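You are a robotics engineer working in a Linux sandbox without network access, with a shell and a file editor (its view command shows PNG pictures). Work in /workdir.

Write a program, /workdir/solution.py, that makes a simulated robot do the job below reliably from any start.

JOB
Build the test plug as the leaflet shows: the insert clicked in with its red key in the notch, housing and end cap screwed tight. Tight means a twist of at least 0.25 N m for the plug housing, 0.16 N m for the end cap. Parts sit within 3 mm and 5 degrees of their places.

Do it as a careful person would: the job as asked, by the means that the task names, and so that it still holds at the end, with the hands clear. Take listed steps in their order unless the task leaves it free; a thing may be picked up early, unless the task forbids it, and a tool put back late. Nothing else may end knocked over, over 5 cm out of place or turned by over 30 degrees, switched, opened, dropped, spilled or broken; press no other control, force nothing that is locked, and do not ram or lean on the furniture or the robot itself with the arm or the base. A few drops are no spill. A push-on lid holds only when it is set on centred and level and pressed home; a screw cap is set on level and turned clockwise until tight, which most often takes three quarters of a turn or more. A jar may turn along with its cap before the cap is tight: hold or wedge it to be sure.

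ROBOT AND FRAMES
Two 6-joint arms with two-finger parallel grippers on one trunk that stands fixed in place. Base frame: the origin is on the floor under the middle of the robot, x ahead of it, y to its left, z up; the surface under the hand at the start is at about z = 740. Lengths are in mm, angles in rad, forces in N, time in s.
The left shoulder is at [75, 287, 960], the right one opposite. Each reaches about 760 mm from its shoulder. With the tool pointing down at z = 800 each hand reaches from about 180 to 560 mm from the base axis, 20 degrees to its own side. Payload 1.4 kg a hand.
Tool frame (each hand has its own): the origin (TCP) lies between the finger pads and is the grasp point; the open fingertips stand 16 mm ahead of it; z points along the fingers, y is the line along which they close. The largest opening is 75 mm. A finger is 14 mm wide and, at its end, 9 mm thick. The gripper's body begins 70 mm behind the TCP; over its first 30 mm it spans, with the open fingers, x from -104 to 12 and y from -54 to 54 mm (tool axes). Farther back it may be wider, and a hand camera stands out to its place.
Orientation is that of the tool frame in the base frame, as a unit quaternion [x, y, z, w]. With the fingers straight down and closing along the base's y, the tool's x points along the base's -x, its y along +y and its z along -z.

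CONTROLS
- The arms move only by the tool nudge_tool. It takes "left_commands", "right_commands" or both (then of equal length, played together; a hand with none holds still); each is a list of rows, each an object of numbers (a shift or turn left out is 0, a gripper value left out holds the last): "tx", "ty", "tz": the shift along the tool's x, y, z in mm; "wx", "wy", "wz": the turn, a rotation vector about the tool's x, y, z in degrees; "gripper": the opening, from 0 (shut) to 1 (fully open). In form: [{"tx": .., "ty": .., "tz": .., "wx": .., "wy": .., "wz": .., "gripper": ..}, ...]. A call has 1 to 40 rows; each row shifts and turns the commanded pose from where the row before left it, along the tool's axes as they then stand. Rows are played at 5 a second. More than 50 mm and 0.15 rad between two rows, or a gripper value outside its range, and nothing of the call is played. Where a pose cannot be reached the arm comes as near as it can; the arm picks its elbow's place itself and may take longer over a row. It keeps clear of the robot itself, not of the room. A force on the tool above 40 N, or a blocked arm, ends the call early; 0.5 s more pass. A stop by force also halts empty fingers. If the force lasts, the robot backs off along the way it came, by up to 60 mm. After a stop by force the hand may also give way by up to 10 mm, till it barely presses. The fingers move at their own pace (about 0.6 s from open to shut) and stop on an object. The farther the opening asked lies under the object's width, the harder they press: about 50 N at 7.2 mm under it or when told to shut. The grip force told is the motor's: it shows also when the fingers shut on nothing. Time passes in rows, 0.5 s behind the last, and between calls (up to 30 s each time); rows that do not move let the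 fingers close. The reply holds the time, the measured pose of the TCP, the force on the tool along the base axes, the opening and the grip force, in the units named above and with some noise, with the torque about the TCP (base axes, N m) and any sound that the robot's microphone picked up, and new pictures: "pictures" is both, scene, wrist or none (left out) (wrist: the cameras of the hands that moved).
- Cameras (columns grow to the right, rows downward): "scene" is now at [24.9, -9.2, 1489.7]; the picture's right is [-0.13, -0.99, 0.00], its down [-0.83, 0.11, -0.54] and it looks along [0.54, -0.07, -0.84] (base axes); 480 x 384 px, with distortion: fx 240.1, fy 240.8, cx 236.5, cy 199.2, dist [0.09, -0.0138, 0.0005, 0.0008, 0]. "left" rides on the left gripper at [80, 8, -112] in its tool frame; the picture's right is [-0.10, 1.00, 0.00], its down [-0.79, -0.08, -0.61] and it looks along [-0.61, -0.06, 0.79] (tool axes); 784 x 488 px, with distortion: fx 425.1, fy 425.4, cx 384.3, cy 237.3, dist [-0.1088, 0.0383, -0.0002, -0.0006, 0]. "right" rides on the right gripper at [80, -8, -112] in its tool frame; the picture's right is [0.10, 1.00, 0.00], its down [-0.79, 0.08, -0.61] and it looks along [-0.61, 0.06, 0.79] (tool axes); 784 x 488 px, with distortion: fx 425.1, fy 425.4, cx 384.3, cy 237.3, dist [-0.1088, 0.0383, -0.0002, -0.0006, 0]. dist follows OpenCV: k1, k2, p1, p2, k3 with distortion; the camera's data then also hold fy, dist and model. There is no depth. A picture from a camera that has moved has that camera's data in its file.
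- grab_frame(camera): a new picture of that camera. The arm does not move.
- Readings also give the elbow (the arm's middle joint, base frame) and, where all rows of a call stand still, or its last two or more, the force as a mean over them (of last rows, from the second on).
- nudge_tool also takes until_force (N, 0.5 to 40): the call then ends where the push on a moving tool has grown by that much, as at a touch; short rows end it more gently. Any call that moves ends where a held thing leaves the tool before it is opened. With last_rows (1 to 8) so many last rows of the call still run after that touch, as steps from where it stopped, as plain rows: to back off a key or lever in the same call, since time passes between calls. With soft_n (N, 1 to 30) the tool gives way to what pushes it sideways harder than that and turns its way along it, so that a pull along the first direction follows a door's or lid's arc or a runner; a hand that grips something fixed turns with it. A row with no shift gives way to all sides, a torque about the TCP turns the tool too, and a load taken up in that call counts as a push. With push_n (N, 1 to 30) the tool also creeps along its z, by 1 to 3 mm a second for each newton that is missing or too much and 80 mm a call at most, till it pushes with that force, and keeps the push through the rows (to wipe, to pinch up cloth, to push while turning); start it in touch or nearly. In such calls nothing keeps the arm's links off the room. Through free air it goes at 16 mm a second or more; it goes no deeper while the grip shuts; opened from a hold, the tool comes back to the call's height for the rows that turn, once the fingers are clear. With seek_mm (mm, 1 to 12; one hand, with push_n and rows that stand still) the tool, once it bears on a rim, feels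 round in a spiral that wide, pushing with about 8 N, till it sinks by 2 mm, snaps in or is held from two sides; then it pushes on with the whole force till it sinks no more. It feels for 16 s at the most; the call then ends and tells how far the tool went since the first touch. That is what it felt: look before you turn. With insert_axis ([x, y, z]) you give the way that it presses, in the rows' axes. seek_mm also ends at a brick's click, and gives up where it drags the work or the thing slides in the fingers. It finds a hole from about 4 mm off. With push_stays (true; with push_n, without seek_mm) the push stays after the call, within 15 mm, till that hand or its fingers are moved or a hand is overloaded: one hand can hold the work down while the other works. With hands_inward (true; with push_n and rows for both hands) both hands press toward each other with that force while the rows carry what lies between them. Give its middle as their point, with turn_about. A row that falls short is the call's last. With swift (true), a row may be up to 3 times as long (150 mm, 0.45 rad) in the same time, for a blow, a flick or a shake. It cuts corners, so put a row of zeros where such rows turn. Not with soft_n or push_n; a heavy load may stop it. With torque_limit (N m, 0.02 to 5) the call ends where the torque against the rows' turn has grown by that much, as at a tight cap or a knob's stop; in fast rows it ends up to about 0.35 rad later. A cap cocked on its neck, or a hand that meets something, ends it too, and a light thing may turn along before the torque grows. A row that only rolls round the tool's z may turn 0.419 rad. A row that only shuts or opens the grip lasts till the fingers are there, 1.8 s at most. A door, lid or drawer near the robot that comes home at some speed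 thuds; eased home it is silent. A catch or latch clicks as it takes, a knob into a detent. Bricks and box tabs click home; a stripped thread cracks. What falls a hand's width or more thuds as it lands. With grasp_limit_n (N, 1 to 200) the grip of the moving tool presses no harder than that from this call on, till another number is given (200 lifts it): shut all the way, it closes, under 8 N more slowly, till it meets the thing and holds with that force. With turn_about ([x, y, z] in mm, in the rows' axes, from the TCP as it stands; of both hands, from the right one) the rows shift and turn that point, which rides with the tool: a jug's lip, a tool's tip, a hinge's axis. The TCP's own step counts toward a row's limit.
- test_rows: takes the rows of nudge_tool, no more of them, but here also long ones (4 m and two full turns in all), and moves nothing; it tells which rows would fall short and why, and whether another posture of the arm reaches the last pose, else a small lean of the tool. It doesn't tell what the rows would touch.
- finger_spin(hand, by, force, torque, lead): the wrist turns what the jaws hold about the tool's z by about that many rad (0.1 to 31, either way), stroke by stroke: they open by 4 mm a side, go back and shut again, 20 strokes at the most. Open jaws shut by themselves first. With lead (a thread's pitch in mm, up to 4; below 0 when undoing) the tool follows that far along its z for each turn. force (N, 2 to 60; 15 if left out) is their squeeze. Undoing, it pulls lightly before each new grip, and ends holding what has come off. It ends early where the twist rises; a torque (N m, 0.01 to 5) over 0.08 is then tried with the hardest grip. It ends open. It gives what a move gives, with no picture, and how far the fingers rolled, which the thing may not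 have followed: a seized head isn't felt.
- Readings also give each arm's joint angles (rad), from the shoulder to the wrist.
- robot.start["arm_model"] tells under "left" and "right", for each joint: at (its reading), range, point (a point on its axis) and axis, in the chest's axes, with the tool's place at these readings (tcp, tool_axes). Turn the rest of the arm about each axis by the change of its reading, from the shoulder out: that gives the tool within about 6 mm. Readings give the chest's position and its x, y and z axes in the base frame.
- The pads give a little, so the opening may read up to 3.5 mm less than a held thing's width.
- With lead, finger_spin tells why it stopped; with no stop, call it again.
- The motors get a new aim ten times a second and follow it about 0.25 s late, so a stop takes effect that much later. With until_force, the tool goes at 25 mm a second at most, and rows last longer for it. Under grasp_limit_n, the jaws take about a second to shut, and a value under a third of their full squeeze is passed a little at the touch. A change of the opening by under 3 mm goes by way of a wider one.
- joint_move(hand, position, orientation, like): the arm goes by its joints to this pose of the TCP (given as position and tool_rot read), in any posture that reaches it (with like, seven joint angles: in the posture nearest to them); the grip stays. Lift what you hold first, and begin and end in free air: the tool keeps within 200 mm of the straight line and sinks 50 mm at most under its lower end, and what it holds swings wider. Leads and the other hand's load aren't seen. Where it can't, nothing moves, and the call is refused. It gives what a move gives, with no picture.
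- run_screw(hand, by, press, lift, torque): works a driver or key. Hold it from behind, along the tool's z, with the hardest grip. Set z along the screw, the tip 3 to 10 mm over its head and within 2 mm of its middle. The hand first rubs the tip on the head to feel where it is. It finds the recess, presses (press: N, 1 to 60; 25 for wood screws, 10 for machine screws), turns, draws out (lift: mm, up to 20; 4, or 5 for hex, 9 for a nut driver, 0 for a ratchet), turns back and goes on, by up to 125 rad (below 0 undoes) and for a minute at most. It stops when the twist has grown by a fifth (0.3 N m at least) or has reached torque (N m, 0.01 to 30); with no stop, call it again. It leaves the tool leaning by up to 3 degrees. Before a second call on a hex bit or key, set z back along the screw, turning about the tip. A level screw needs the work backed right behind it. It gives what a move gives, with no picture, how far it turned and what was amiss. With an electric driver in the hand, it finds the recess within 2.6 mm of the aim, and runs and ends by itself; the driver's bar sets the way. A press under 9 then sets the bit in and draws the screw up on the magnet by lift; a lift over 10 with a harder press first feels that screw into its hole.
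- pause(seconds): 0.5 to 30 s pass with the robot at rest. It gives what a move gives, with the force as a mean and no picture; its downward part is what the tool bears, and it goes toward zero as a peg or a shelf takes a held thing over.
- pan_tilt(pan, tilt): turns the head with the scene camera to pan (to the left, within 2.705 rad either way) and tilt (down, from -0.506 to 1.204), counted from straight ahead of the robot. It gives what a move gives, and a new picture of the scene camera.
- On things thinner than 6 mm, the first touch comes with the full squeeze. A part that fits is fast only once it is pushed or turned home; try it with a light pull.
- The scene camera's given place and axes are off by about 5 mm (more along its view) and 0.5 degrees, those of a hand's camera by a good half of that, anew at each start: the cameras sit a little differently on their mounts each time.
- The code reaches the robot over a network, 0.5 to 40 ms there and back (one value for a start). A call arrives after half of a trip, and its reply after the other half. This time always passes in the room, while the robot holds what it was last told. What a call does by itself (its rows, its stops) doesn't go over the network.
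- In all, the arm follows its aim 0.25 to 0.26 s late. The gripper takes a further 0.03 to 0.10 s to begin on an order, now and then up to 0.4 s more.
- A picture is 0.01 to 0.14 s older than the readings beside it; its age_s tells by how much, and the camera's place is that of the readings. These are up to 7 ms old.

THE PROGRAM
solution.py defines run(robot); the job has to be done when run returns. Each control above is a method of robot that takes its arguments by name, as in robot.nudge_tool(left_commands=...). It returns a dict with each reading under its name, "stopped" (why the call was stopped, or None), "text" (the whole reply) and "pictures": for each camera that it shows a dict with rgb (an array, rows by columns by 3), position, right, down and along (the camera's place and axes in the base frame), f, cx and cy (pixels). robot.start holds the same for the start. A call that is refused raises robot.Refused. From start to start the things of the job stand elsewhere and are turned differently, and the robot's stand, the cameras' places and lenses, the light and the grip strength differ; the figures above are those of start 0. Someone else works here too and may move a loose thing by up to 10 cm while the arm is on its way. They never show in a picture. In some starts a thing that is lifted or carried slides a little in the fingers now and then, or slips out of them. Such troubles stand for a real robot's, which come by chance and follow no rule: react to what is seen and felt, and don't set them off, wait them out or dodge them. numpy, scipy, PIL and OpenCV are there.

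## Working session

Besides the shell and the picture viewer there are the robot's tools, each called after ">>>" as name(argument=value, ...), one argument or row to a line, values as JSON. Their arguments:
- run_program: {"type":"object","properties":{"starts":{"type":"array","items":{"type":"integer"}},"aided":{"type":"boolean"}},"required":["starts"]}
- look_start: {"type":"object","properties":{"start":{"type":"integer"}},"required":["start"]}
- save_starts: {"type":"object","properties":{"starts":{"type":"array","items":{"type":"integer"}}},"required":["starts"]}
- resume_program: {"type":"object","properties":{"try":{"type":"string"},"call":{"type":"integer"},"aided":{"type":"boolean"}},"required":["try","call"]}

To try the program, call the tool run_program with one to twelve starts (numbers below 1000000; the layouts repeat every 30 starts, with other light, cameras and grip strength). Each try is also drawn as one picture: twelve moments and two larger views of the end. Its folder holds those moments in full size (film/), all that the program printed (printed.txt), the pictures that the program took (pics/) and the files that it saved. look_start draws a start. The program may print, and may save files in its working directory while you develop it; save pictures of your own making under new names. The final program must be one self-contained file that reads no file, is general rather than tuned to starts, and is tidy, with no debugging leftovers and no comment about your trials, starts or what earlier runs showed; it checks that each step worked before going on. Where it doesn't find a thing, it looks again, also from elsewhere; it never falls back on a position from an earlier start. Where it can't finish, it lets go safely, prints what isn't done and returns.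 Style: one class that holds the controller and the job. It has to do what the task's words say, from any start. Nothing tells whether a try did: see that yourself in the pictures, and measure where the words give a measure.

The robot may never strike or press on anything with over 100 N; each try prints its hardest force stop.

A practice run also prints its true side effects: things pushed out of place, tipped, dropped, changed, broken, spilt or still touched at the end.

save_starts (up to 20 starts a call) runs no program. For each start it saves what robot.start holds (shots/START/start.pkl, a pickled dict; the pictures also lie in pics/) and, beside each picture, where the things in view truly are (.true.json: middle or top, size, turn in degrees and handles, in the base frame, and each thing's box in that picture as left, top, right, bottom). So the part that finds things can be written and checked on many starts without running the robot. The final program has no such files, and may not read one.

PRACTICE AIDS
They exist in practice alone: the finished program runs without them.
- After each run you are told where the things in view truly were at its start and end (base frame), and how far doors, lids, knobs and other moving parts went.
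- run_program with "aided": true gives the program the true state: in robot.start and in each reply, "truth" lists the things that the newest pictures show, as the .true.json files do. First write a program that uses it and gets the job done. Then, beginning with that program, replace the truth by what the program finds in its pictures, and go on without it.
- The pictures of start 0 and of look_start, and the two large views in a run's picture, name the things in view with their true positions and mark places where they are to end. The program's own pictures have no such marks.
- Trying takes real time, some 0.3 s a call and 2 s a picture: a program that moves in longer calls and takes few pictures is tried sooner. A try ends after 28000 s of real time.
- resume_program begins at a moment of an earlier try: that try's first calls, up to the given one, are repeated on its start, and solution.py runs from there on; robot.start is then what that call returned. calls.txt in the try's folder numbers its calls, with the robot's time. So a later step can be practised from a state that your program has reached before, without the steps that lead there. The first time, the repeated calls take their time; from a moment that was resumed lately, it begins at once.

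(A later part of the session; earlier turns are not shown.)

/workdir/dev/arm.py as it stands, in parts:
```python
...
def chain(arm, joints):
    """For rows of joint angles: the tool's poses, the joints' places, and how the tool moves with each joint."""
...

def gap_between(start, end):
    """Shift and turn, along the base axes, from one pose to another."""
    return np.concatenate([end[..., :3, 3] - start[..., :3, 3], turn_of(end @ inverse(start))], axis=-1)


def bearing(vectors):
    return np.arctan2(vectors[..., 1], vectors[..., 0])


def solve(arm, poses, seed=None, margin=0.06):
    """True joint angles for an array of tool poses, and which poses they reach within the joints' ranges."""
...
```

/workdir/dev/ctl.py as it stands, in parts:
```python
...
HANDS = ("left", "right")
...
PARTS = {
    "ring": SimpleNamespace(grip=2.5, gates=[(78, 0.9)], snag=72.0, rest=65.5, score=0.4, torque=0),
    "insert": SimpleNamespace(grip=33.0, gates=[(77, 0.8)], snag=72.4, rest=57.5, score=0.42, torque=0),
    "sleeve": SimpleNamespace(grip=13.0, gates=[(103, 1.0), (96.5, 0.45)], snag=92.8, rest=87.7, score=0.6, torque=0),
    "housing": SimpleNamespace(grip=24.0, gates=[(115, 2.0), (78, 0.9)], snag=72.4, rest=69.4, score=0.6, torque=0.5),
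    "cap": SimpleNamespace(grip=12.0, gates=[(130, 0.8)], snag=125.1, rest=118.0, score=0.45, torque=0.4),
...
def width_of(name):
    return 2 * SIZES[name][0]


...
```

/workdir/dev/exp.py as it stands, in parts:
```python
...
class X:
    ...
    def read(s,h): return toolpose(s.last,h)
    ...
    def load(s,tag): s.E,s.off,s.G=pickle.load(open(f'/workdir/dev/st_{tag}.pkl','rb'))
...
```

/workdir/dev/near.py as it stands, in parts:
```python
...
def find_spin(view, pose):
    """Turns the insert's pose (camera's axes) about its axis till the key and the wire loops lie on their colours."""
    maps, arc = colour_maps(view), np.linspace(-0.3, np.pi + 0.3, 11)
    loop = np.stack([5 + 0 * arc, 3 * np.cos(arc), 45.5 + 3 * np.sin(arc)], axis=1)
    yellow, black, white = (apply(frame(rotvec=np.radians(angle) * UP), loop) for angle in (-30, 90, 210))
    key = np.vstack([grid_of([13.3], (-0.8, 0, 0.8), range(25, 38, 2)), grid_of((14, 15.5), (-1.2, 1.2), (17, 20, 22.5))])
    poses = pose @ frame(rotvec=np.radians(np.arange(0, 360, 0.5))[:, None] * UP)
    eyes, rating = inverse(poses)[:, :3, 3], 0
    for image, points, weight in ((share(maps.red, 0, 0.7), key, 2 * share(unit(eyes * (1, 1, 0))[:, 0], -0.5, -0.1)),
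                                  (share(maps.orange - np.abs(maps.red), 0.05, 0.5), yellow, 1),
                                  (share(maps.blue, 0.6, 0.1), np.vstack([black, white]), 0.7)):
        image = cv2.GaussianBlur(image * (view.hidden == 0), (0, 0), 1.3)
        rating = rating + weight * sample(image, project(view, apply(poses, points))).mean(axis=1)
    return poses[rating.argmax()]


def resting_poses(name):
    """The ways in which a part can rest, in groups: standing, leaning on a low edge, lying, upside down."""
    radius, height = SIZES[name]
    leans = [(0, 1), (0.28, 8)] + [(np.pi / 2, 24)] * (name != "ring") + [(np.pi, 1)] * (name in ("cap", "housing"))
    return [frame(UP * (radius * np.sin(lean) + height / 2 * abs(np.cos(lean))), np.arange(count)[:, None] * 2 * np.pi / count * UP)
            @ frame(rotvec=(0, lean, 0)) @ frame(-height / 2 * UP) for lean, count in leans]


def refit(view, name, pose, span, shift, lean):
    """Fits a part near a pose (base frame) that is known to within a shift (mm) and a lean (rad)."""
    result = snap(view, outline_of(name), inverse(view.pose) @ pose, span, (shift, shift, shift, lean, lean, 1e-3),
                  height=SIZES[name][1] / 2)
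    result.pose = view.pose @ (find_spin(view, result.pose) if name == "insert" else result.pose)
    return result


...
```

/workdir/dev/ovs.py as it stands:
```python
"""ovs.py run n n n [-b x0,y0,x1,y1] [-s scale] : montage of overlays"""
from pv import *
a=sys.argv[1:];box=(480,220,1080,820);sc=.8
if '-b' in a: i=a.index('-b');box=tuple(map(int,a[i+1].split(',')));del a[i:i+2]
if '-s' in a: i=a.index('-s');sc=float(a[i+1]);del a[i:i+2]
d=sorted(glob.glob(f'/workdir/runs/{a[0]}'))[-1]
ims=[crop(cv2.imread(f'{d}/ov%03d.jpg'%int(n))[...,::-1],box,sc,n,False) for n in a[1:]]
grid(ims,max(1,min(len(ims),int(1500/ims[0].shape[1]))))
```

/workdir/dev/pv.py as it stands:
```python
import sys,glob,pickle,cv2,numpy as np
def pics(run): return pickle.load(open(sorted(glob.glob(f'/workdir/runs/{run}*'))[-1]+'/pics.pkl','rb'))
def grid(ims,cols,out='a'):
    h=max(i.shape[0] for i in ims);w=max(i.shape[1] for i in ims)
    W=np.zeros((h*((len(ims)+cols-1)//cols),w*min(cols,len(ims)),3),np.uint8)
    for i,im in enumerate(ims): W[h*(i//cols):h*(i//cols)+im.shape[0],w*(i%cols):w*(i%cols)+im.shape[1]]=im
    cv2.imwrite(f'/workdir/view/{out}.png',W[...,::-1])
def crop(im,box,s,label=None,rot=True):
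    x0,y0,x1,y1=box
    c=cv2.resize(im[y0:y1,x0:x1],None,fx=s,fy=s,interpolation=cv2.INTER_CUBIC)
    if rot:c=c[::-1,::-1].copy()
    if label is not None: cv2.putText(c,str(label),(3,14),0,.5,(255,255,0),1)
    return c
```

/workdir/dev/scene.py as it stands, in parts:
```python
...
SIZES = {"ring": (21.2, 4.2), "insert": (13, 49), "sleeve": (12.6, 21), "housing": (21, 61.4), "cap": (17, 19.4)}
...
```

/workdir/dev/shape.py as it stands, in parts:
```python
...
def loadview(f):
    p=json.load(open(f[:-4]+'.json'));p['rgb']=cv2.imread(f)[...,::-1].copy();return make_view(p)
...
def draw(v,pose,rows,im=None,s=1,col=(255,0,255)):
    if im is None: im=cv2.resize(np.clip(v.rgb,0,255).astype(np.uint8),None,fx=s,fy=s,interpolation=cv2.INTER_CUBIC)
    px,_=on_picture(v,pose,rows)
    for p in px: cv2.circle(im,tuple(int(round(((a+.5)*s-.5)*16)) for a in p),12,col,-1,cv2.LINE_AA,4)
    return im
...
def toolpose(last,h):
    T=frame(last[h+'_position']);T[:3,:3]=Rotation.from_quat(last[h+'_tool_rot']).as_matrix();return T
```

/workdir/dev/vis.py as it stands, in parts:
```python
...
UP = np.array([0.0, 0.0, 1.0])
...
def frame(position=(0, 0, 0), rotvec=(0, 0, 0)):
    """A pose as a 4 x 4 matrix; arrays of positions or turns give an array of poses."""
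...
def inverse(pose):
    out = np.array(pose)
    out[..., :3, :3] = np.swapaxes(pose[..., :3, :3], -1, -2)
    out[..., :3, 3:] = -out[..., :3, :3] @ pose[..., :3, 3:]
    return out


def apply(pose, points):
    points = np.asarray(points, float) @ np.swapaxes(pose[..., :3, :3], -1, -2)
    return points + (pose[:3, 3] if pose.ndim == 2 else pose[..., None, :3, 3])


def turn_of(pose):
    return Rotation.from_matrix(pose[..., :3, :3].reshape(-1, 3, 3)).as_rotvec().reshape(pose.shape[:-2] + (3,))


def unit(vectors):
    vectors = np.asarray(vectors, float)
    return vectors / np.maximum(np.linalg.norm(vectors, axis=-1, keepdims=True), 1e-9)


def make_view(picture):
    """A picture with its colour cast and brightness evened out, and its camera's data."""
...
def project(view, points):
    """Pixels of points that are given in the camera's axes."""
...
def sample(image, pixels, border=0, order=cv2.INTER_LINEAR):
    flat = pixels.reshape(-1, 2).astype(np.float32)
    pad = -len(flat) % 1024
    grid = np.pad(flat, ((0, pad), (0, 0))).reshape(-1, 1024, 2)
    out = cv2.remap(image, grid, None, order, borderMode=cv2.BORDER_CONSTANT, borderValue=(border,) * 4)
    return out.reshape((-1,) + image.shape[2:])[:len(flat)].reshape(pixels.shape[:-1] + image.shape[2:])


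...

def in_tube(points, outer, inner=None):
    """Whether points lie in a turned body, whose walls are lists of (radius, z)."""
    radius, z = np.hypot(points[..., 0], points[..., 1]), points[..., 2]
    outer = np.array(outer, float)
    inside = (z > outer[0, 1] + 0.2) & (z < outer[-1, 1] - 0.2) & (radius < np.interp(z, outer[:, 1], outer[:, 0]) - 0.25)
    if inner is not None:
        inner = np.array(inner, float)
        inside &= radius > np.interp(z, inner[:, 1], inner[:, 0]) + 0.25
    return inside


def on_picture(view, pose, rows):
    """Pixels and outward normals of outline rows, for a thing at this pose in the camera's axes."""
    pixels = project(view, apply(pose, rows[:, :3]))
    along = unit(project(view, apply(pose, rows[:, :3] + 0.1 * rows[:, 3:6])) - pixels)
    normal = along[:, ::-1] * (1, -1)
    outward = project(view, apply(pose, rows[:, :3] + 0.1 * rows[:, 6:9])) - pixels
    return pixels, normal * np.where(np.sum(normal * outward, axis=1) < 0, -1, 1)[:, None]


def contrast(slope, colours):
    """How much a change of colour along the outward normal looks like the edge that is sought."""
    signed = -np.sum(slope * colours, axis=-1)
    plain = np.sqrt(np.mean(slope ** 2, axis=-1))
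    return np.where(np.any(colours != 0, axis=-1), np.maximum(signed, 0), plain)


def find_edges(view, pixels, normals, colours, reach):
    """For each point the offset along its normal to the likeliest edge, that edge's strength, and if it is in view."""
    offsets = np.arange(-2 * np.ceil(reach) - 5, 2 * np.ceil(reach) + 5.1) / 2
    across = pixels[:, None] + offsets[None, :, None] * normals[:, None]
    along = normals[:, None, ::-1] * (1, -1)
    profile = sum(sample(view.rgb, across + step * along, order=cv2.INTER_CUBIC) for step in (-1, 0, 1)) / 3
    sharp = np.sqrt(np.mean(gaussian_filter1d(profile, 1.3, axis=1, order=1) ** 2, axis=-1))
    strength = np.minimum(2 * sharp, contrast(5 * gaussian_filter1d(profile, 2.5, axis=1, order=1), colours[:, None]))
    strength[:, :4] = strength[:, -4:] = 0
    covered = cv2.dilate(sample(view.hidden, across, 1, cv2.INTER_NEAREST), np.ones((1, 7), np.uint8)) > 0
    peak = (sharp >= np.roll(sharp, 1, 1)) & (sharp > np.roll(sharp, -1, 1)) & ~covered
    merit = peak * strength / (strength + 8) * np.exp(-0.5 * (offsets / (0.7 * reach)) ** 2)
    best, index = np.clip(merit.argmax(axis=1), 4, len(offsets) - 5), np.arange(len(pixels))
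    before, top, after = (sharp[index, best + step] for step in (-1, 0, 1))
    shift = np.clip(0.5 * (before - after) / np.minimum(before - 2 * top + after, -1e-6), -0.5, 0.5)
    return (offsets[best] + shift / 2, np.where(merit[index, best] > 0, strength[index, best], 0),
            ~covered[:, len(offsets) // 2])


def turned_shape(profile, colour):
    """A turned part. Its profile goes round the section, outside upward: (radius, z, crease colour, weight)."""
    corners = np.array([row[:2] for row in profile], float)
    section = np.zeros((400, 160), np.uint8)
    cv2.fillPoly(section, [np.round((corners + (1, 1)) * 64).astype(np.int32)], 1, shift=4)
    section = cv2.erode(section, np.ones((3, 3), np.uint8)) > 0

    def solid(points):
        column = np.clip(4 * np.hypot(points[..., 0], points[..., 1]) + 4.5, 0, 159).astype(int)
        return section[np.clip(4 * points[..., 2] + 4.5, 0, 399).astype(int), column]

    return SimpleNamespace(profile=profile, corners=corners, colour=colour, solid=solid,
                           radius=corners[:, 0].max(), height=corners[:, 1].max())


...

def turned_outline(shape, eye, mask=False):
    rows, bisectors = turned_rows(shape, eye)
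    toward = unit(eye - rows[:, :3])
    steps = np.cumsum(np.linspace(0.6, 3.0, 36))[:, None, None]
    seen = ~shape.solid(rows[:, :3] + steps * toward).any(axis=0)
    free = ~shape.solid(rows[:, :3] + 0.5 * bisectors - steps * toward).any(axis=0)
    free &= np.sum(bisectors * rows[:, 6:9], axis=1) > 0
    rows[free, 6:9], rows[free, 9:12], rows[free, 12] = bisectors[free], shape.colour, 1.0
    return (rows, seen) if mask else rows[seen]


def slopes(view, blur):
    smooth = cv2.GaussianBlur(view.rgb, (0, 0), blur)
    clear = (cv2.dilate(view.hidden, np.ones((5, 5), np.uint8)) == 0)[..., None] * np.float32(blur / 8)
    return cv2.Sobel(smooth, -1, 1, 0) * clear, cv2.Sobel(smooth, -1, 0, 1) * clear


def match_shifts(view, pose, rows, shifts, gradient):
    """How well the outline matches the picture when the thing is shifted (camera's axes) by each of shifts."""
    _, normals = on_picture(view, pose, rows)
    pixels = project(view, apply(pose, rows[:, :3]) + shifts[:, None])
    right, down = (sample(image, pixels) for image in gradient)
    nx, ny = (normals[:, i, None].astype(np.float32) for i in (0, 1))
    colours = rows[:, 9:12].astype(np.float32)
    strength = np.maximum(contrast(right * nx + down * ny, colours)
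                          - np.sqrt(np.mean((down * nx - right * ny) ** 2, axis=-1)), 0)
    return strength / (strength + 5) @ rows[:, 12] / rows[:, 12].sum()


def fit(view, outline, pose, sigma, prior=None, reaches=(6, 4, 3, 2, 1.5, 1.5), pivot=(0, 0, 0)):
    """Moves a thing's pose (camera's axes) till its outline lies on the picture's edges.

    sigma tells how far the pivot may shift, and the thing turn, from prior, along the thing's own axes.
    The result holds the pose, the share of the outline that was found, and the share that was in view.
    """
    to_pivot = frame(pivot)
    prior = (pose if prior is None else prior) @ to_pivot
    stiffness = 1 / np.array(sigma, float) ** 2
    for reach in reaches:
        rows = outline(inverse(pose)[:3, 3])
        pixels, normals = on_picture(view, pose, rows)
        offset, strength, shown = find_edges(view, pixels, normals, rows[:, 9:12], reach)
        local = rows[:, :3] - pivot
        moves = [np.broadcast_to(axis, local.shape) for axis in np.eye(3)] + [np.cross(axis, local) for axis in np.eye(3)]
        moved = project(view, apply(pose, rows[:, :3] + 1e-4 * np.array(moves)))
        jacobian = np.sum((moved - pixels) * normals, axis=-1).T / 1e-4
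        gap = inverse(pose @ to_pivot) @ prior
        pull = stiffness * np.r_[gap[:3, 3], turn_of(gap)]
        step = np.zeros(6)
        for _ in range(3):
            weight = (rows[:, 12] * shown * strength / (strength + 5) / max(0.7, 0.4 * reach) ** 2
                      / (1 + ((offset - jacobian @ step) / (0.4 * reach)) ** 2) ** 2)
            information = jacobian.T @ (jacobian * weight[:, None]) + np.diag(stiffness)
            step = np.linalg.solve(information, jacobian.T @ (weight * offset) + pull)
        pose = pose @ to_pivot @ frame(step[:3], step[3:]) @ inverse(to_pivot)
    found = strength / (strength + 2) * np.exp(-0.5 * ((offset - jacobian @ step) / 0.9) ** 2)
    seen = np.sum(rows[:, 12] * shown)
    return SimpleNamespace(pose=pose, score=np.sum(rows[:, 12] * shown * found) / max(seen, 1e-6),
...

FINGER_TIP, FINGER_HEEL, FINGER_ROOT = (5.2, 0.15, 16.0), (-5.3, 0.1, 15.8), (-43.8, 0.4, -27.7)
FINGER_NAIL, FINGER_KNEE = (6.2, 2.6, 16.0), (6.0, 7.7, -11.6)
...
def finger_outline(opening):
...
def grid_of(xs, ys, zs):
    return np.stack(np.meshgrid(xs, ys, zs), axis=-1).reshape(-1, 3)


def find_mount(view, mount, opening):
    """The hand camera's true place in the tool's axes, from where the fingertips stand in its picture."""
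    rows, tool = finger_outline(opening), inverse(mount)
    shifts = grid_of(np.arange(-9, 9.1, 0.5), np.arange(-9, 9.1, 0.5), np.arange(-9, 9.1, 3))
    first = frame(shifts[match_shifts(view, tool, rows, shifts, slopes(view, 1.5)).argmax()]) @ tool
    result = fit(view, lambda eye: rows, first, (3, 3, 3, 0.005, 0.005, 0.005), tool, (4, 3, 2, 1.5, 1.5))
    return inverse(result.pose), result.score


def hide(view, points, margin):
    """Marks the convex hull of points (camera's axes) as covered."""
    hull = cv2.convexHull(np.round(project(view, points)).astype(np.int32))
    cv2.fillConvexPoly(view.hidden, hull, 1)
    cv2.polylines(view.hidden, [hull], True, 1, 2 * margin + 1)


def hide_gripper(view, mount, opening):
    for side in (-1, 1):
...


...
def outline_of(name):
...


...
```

View /workdir/view/a.png

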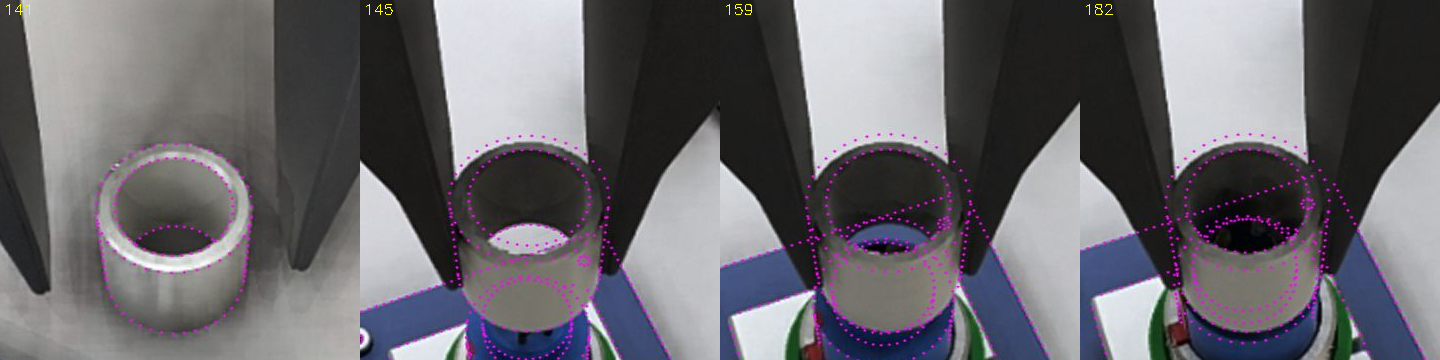

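```bash
cd /workdir && rm -f view/a.png && python3 dev/ovs.py 036_start1 104 106 132 135 -b 600,300,1000,800 -s 0.9 && python3 - <<'E'
import pickle,glob
L=pickle.load(open(sorted(glob.glob('/workdir/runs/033_*/looks.pkl'))[0],'rb'))
print(L[0].keys()); print(L[0]['truth'])
E
df -h /workdir | tail -1; du -sh runs
```

```text
dict_keys(['h', 'name', 'guess', 'pic', 'truth', 'cam', 'mount', 'w', 'bench'])
{'ring': {'name': 'sealing ring', 'centre': [422.0, -170.0, 757.0], 'size': [42.0, 42.0, 4.0], 'yaw': -137.0, 'tilt': 0, 'foot_top_z': [755.0, 759.0]}, 'sleeve': {'name': 'spacer sleeve', 'centre': [245.0, -207.0, 751.0], 'size': [25.0, 25.0, 22.0], 'yaw': -64.0, 'tilt': 0, 'foot_top_z': [740.0, 762.0]}, 'insert': {'name': 'contact insert', 'centre': [398.0, 104.0, 765.0], 'size': [26.0, 29.0, 50.0], 'yaw': -14.0, 'tilt': 0, 'foot_top_z': [740.0, 789.0]}, 'housing': {'name': 'plug housing', 'centre': [493.0, -42.0, 776.0], 'size': [42.0, 42.0, 62.0], 'yaw': -113.0, 'tilt': 16, 'foot_top_z': [738.0, 813.0]}, 'cap': {'name': 'end cap', 'centre': [337.0, -300.0, 755.0], 'size': [34.0, 34.0, 20.0], 'yaw': -128.0, 'tilt': 16, 'foot_top_z': [738.0, 771.0]}, 'peg board': {'name': 'peg board', 'centre': [422.0, -170.0, 747.0], 'size': [320.0, 72.0, 15.0], 'yaw': -137.0, 'tilt': 0, 'foot_top_z': [740.0, 755.0]}, 'leaflet': {'name': 'leaflet', 'centre': [500.0, -370.0, 873.0], 'size': [420.0, 193.0, 265.0], 'yaw': -138.0, 'tilt': 0, 'foot_top_z': [740.0, 1005.0]}}
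/dev/vda        252G  3.4G   78G   5% /
1.8G	runs
```

View /workdir/view/a.png

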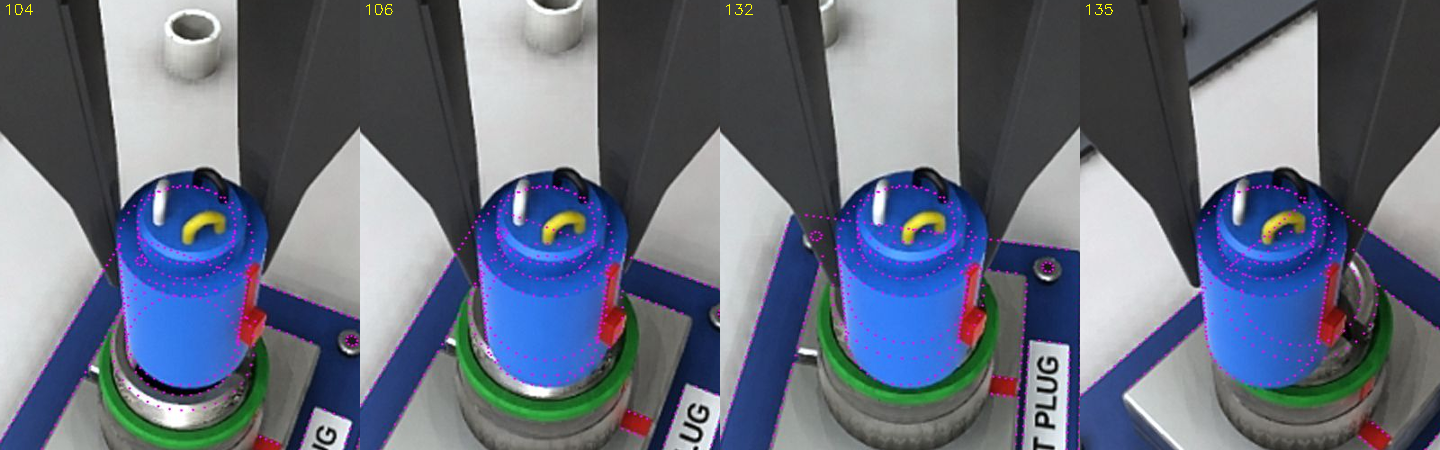

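```bash
cd /workdir && rm -f view/a.png && python3 dev/ovs.py 036_start3 16 20 24 28 -b 480,220,1080,820 -s 0.6 && cp view/a.png view/b.png && python3 dev/ovs.py 036_start1 12 225 229 233 -b 480,220,1080,820 -s 0.6 && python3 -c "
import cv2,numpy as np
cv2.imwrite('view/a.png',np.vstack([cv2.imread('view/b.png'),cv2.imread('view/a.png')]))"
```

```text
(no output)
```

View /workdir/view/a.png

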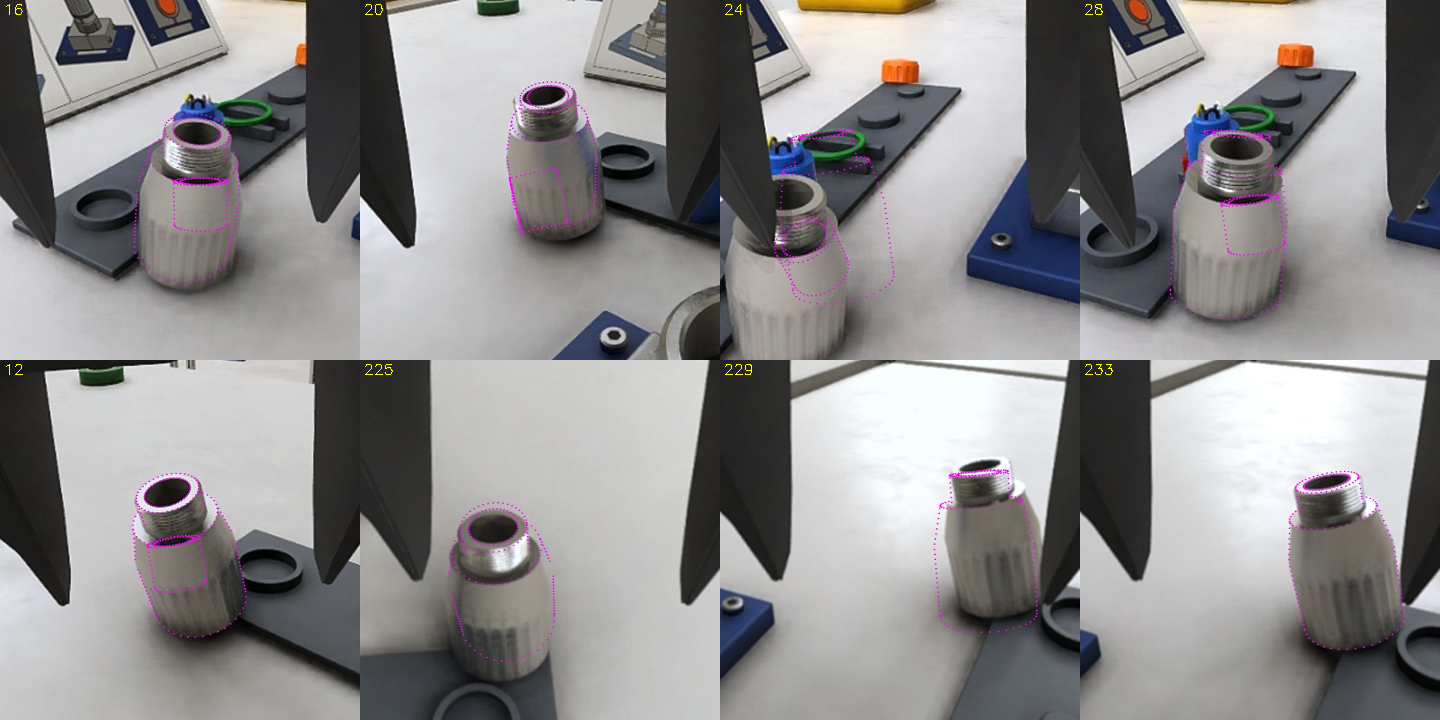

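```bash
cd /workdir && cp dev/vis.py dev/vis_v1.py && cp dev/near.py dev/near_v1.py && cp dev/ctl.py dev/ctl_v1.py && python3 - <<'E'
import re
s=open('dev/vis.py').read()
a=s.index('def in_tube');b=s.index('def on_picture')
s=s[:a]+s[b:]
a=s.index('def on_picture');b=s.index('def contrast')
s=s[:a]+'''def pixels_of(view, points):
    return project(view, apply(inverse(view.pose), points))


def on_picture(view, pose, rows):
    """Pixels and outward normals of outline rows, for a thing at this pose."""
    pixels, ahead, outside = (pixels_of(view, apply(pose, rows[:, :3] + 0.1 * step)) for step in (0, rows[:, 3:6], rows[:, 6:9]))
    normal = unit(ahead - pixels)[:, ::-1] * (1, -1)
    return pixels, normal * np.where(np.sum(normal * (outside - pixels), axis=1) < 0, -1, 1)[:, None]


'''+s[b:]
a=s.index('def find_edges');b=s.index('def turned_shape')
s=s[:a]+'''def scan_edges(view, pose, rows, centre, reach):
    """Scans the picture across an outline, in half pixels.

    For each row and offset: the strength of the edge that lies there, its exact offset, and whether the place is covered.
    The jacobian tells how the rows move in the picture as the thing shifts, and turns about a centre.
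    """
    pixels, normals = on_picture(view, pose, rows)
    offsets = np.arange(-2 * np.ceil(reach) - 5, 2 * np.ceil(reach) + 5.1) / 2
    across = pixels[:, None] + offsets[None, :, None] * normals[:, None]
    along = normals[:, None, ::-1] * (1, -1)
    profile = sum(sample(view.rgb, across + step * along, order=cv2.INTER_CUBIC) for step in (-1.5, 0, 1.5)) / 3
    sharp = np.sqrt(np.mean(gaussian_filter1d(profile, 1.3, axis=1, order=1) ** 2, axis=-1))
    strength = np.minimum(2 * sharp, contrast(5 * gaussian_filter1d(profile, 2.5, axis=1, order=1), rows[:, None, 9:12]))
    strength[:, :4] = strength[:, -4:] = 0
    covered = cv2.dilate(sample(view.hidden, across, 1, cv2.INTER_NEAREST), np.ones((1, 7), np.uint8)) > 0
    before, after = np.roll(sharp, 1, 1), np.roll(sharp, -1, 1)
    shift = np.clip(0.5 * (before - after) / np.minimum(before - 2 * sharp + after, -1e-6), -0.5, 0.5)
    points = apply(pose, rows[:, :3])
    moves = [np.broadcast_to(axis, points.shape) for axis in np.eye(3)] + [np.cross(axis, points - centre) for axis in np.eye(3)]
    jacobian = np.sum((pixels_of(view, points + 1e-4 * np.array(moves)) - pixels) * normals, axis=-1).T / 1e-4
    return SimpleNamespace(offsets=offsets, strength=strength * ((sharp >= before) & (sharp > after) & ~covered),
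                           exact=offsets + shift / 2, covered=covered, jacobian=jacobian, weight=rows[:, 12])


'''+s[b:]
s=s.replace('def turned_outline(shape, eye, mask=False):','def turned_outline(shape, eye):').replace('    return (rows, seen) if mask else rows[seen]','    return rows[seen]')
a=s.index('def match_shifts');b=s.index('FINGER_TIP, FINGER_HEEL')
s=s[:a]+'''def match_shifts(view, pose, rows, shifts, gradient):
    """How well the outline matches the picture when the thing is moved by each of the shifts."""
    _, normals = on_picture(view, pose, rows)
    pixels = pixels_of(view, apply(pose, rows[:, :3]) + shifts[:, None])
    right, down = (sample(image, pixels) for image in gradient)
    nx, ny = (normals[:, i, None].astype(np.float32) for i in (0, 1))
    colours = rows[:, 9:12].astype(np.float32)
    strength = np.maximum(contrast(right * nx + down * ny, colours)
                          - np.sqrt(np.mean((down * nx - right * ny) ** 2, axis=-1)), 0)
    return strength / (strength + 5) @ rows[:, 12] / rows[:, 12].sum()


def peaks(ratings, places, count, apart):
    """The indices of the best ratings whose places lie apart."""
    found, ratings = [], ratings.copy()
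    for _ in range(count):
        found.append(ratings.argmax())
        ratings[np.linalg.norm(places - places[found[-1]], axis=1) < apart] = -np.inf
    return sorted(set(found), key=found.index)


def boldest_step(scan, gap, stiffness, reach):
    """Tries a swarm of steps, and returns the one that lays most of the outline on edges."""
    random, jacobian, bins = np.random.default_rng(0), np.float32(scan.jacobian), len(scan.offsets)
    found = np.float32(np.where(scan.covered, 0.4, scan.strength / (scan.strength + 4)) * scan.weight[:, None])
    motion = jacobian.T @ (jacobian * scan.weight[:, None]) / scan.weight.sum()
    steps, first = np.zeros((1, 6)), np.arange(len(found)) * bins
    for count, spread, width in ((10000, 0.25 * reach, 1.5), (40, 0.6, 1.2), (40, 0.4, 1.0), (40, 0.25, 0.9)):
        gain = np.max([np.roll(found, shift, axis=1) * np.float32(np.exp(-0.125 * (shift / width) ** 2))
                       for shift in range(-6, 7)], axis=0)
        scatter = np.linalg.cholesky(np.linalg.inv(motion / spread ** 2 + np.diag(stiffness)))
        steps = steps[:, None] + (random.normal(size=(len(steps), count, 6)) * (np.arange(count) > 0)[:, None]) @ scatter.T
        index = np.clip(np.float32(2 * steps) @ jacobian.T + np.float32(bins / 2), 0, bins - 1).astype(np.int32)
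        merit = 0.4 * gain.take(index + first).sum(axis=-1) - 0.5 * (steps - gap) ** 2 @ stiffness
        best = np.argsort(-merit[0])[:48] if len(steps) == 1 else np.arange(len(steps)) * count + merit.argmax(axis=1)
        steps, merit = steps.reshape(-1, 6)[best], merit.ravel()[best]
    return steps[merit.argmax()]


def nearest_step(scan, gap, stiffness, reach):
    """The step that lays the outline on the nearest edges, how much of it then lies on them, and how much is in view."""
    merit = scan.strength / (scan.strength + 8) * np.exp(-0.5 * (scan.offsets / (0.7 * reach)) ** 2)
    best = np.arange(len(merit)), merit.argmax(axis=1)
    offset, strength, jacobian = scan.exact[best], scan.strength[best], scan.jacobian
    shown, step = scan.weight * ~scan.covered[:, len(scan.offsets) // 2], np.zeros(6)
    for _ in range(3):
        weight = (shown * strength / (strength + 5) / max(0.7, 0.4 * reach) ** 2
                  / (1 + ((offset - jacobian @ step) / (0.4 * reach)) ** 2) ** 2)
        step = np.linalg.solve(jacobian.T @ (jacobian * weight[:, None]) + np.diag(stiffness),
                               jacobian.T @ (weight * offset) + stiffness * gap)
    found = strength / (strength + 2) * np.exp(-0.5 * ((offset - jacobian @ step) / 0.9) ** 2)
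    return step, shown @ found / max(shown.sum(), 1e-6), shown.sum() / scan.weight.sum()


def fit(view, outline, pose, prior, sigma, height=0, reaches=(10, 5, 2, 1.5, 1.5)):
    """Moves a thing's pose till its outline lies on the picture's edges.

    sigma tells how far the point at a height on its axis may shift, and the thing turn, from prior (base axes).
    The result holds the pose, the share of the outline that was found, and the share that was in view.
    """
    pivot, stiffness = frame(height * UP), 1 / np.array(sigma, float) ** 2
    for reach in reaches:
        centre = apply(pose, height * UP)
        scan = scan_edges(view, pose, outline(apply(inverse(pose), view.pose[:3, 3])), centre, reach)
        gap = gap_between(pose @ pivot, prior @ pivot)
        if reach > 4:
            step = boldest_step(scan, gap, stiffness, reach)
        else:
            step, score, seen = nearest_step(scan, gap, stiffness, reach)
        pose = frame(centre + step[:3], step[3:]) @ frame(-centre) @ pose
    return SimpleNamespace(pose=pose, score=score, share=seen, merit=score * min(1, 0.5 + seen) - 0.01 * gap ** 2 @ stiffness)


def snap(view, outline, pose, span, sigma, height=0, starts=2):
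    """Seeks a thing within span (mm) of a pose across the line of sight, and fits it there."""
    sight = unit(apply(pose, height * UP) - view.pose[:3, 3])
    across = unit(np.cross(sight, view.pose[:3, 1]))
    step = max(1.0, span / 12)
    steps = np.arange(-span, span + 0.1, step)
    shifts = grid_of(steps, steps, [0]) @ np.array([across, np.cross(sight, across), sight])
    stiffness = 1 / np.array(sigma[:3], float) ** 2
    shifts -= np.outer(shifts @ (stiffness * sight) / (stiffness @ sight ** 2), sight)
    ratings = match_shifts(view, pose, outline(apply(inverse(pose), view.pose[:3, 3])), shifts, slopes(view, 1.5 + step))
    return max((fit(view, outline, frame(shifts[index]) @ pose, pose, sigma, height)
                for index in peaks(ratings, shifts, starts, 3.5)), key=lambda result: result.merit)


'''+s[b:]
s=s.replace('''def unit(vectors):''','''def gap_between(start, end):
    """Shift and turn, along the base axes, from one pose to another."""
    return np.concatenate([end[..., :3, 3] - start[..., :3, 3], turn_of(end @ inverse(start))], axis=-1)


def unit(vectors):''')
a=s.index('    rows, tool = finger_outline(opening)');b=s.index('def hide(')
s=s[:a]+'''    rows, tool = finger_outline(opening), view.pose @ inverse(mount)
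    shifts = grid_of(np.arange(-9, 9.1, 0.5), np.arange(-9, 9.1, 0.5), np.arange(-9, 9.1, 3)) @ view.pose[:3, :3].T
    first = frame(shifts[match_shifts(view, tool, rows, shifts, slopes(view, 1.5)).argmax()]) @ tool
    result = fit(view, lambda eye: rows, first, tool, (3, 3, 3, 0.005, 0.005, 0.005), reaches=(4, 3, 2, 1.5, 1.5))
    return inverse(result.pose) @ view.pose


'''+s[b:]
open('dev/vis.py','w').write(s)
s=open('dev/arm.py').read()
a=s.index('def gap_between');b=s.index('def bearing')
open('dev/arm.py','w').write(s[:a]+s[b:])
s=open('dev/near.py').read()
s=s.replace('''    """Turns the insert's pose (camera's axes) about''','''    """Turns the insert's pose about''').replace("eyes, rating = inverse(poses)[:, :3, 3], 0","eyes, rating = (inverse(poses) @ view.pose)[:, :3, 3], 0").replace("sample(image, project(view, apply(poses, points)))","sample(image, pixels_of(view, apply(poses, points)))")
a=s.index('def refit')
s=s[:a]+'''def refit(view, name, pose, span, shift, rise, lean):
    """Fits a part near a pose that is known to within a shift and a rise (mm), and a lean (rad)."""
    result = snap(view, outline_of(name), pose, span, (shift, shift, rise, lean, lean, lean), SIZES[name][1] / 2, 1 + int(span > 4))
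    if name == "insert":
        result.pose = find_spin(view, result.pose)
    return result


def recognise(view, name, place, span):
    """The best fit of a part that rests, in any way, within span (mm) of a place on the bench."""
    outline, blurred, sharp = outline_of(name), slopes(view, 4), slopes(view, 2)
    steps, fine_steps = np.arange(-span, span + 0.1, 3.0), np.arange(-1.5, 1.6, 1.5)
    coarse, fine, fits = grid_of(steps, steps, [0]), grid_of(fine_steps, fine_steps, [0]), []
    for group in resting_poses(name):
        found = []
        for pose in frame(place) @ group:
            rows = outline(apply(inverse(pose), view.pose[:3, 3]))
            ratings = match_shifts(view, pose, rows[::2], coarse, blurred)
            for index in peaks(ratings, coarse, 4, 6):
                ratings = match_shifts(view, pose, rows, coarse[index] + fine, sharp)
                found.append((ratings.max(), frame(coarse[index] + fine[ratings.argmax()]) @ pose))
        for _, pose in sorted(found, key=lambda pair: -pair[0])[:3]:
            fits.append(fit(view, outline, pose, pose, (10, 10, 4, 0.1, 0.1, 0.1), SIZES[name][1] / 2))
            fits[-1].merit *= 1 if fits[-1].pose[2, 2] > 0.8 else 0.87
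        if max(result.merit for result in fits) > 0.74 and len(fits) > 3 and name != "cap":
            break
    best = max(fits, key=lambda result: result.merit)
    if name == "insert":
        best.pose = find_spin(view, best.pose)
    return best
'''
open('dev/near.py','w').write(s)
s=open('dev/shape.py').read()
open('dev/shape.py','w').write(s)
E
cat > dev/d036.py <<'E'
"""turn the 036 runs' pictures into test cases"""
import sys,re,glob,json,pickle;sys.path.insert(0,'/workdir/dev')
from ctl import *
from shape import loadview,toolpose
out=[]
for st in (1,3):
    d=f'/workdir/runs/036_start{st}'
    S=pickle.load(open(f'/workdir/shots/{st}/start.pkl','rb'));D=pickle.load(open(d+'/state_sleeve.pkl','rb'))[1]
    nom={h:inverse(toolpose(S,h))@make_view(S['pictures'][h]).pose for h in HANDS}
    calls=[int(l.split()[0]) for l in open(d+'/calls.txt') if 'grab_frame' in l]
    pics=sorted((f for f in glob.glob(d+'/pics/*.png') if '/000_' not in f),key=lambda f:int(f.split('/')[-1].split('_')[0]))
    print(len(calls),len(pics));P=dict(zip(calls,pics));part=None
    for l in open(d+'/out.txt'):
        w=l.split()
        if w[0]=='==' and w[1]!='screw': part=w[1]
        if not w[0].isdigit() or int(w[0]) not in P or w[1] not in('examine','pick','at'): continue
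        f=P[int(w[0])];h='left' if 'left' in f else 'right';arm=D['arms'][h];v=loadview(f)
        import copy;a0=copy.copy(arm);a0.errors=np.zeros(6)
        q=solve(a0,(v.pose@inverse(nom[h]))[None],margin=0)[0];tool=chain(arm,q+arm.errors)[0][0]
        vec=[np.array(x.split(),float) for x in re.findall(r'\[([^\]]*)\]',l)]
        c=dict(st=st,call=int(w[0]),kind=w[1],file=f,tool=tool,mount=arm.mount,name=part if w[1]=='at' else w[2],vec=vec,line=l)
        if w[1]=='at' and len(vec)<3: continue
        out.append(c)
pickle.dump(out,open('/workdir/dev/d036.pkl','wb'));print(len(out))
E
ls shots | head -50 | tr '\n' ' '; python3 dev/d036.py
```

```text
0 1 10 11 12 13 14 15 16 17 18 19 2 20 21 22 23 24 25 26 27 28 29 3 4 5 6 7 8 9 122 122
447 447Traceback (most recent call last):
  File "/workdir/dev/d036.py", line 15, in <module>
    if w[0]=='==' and w[1]!='screw': part=w[1]
       ~^^^
IndexError: list index out of range
```

```bash
cd /workdir && sed -i 's/        w=l.split()$/        w=l.split()+["",""]/' dev/d036.py && python3 dev/d036.py && cat > dev/t036.py <<'E'
import sys,pickle,time;sys.path.insert(0,'/workdir/dev')
from ctl import *
from shape import loadview
np.set_printoptions(precision=1,suppress=True,linewidth=170)
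C=pickle.load(open('/workdir/dev/d036.pkl','rb'))
def vw(c,w):
    v=loadview(c['file']);v.pose=c['tool']@c['mount'];hide_gripper(v,c['mount'],w);return v
if __name__=='__main__':
  for st,name,lo,hi in ((1,'insert',92,135),(1,'insert',160,170),(1,'sleeve',190,217),(3,'insert',104,125),(3,'sleeve',145,200),(3,'sleeve',385,440),(3,'sleeve',715,760),(3,'sleeve',960,992),(1,'ring',33,73),(1,'housing',247,257),(1,'cap',321,327)):
    R=[];t=time.time()
    for c in [c for c in C if c['st']==st and c['kind']=='at' and lo<=c['call']<=hi][:12]:
        v=vw(c,width_of(name)-1.5);g=PARTS[name].grip+10
        r=refit(v,name,c['tool']@frame((0,0,g),(np.pi,0,0)),6,3,4,0.06);G=inverse(c['tool'])@r.pose
        R.append(np.r_[G[:3,3],np.degrees(G[:2,2]),100*r.score])
    R=np.array(R);print(st,name,lo,len(R),'med',np.median(R,0),'sd',R.std(0),'min%.0f'%R[:,5].min(),'%.2fs'%((time.time()-t)/len(R)))
E
python3 dev/t036.py
```

```text
122 122
447 447
504
1 insert 92 12 med [ 1.3  0.7 42.6 -1.2 -1.1 58.8] sd [0.3 0.1 0.2 0.3 0.1 0.8] min58 0.50s
1 insert 160 6 med [ 1.2  0.  41.7  0.2  0.  66.3] sd [2.1 0.6 1.6 1.4 0.8 7.7] min47 0.45s
1 sleeve 190 12 med [ 0.  -0.1 22.2  0.5  0.8 53.7] sd [1.1 0.1 2.  1.5 0.6 5.1] min44 0.26s
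3 insert 104 9 med [-0.1 -0.1 42.5 -0.1  0.4 62.3] sd [0.2 0.1 0.2 0.2 0.1 8.8] min42 0.39s
3 sleeve 145 12 med [ 1.9  0.1 16.9  2.4  0.2 57.9] sd [1.  0.1 2.2 1.2 0.6 2.7] min52 0.25s
3 sleeve 385 12 med [ 0.4  0.2 15.9  1.3 -0.3 56.8] sd [0.9 0.1 2.  2.9 0.6 3.8] min50 0.23s
3 sleeve 715 12 med [ 0.6  0.3 16.8 -0.1 -0.4 50.5] sd [2.  0.2 3.7 2.3 0.9 1.6] min48 0.25s
3 sleeve 960 12 med [ 2.7  0.2 15.1 -3.8 -0.4 61.4] sd [0.  0.1 0.  0.  0.2 0.5] min60 0.28s
1 ring 33 12 med [ 1.1 -0.2 10.8 -0.7  5.2 77.2] sd [0.3 0.1 0.4 0.7 0.3 3. ] min71 0.17s
1 housing 247 6 med [ 1.6  0.3 32.5 -0.7 -0.4 71.9] sd [0.1 0.  0.  0.2 0.1 1.1] min70 0.32s
1 cap 321 4 med [-0.8  0.  22.   0.3  0.2 76.4] sd [0.1 0.  0.1 0.1 0.2 1.1] min75 0.24s
```

```bash
cd /workdir && cat > dev/z1.py <<'E'
from t036 import *
from pv import *
from shape import draw
ims=[]
for st,call in ((3,141),(3,145),(3,182),(1,190),(1,217)):
    c=[c for c in C if c['st']==st and c['call']==call][0];v=vw(c,23.6)
    im=(255*(np.clip(v.rgb,0,255)/255)**0.6).astype(np.uint8)
    ims.append(crop(im,(340,135,440,260),3,call))
    s=3;r=fit(v,outline_of('sleeve'),*[c['tool']@frame((0,0,22),(np.pi,0,0))]*2,(2,2,.7,.02,.02,.02),10);print(inverse(c['tool'])@r.pose[:,3],r.score)
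    big=cv2.resize(im,None,fx=s,fy=s,interpolation=cv2.INTER_CUBIC)
    ims.append(crop(draw(v,r.pose,outline_of('sleeve')(apply(inverse(r.pose),v.pose[:3,3])),big,s),(340*s,135*s,440*s,260*s),1))
grid(ims[::2]+ims[1::2],5)
E
rm -f view/a.png; python3 dev/z1.py
```

```text
[-0.3 -1.1 22.4  1. ] 0.7839490180580567
[-0.5 -0.  22.1  1. ] 0.4022331313554155
[-0.4 -0.  22.   1. ] 0.6265002334980384
[-0.1  0.1 22.4  1. ] 0.38062168986868966
[-0.  -0.  22.3  1. ] 0.6294302995560958
```

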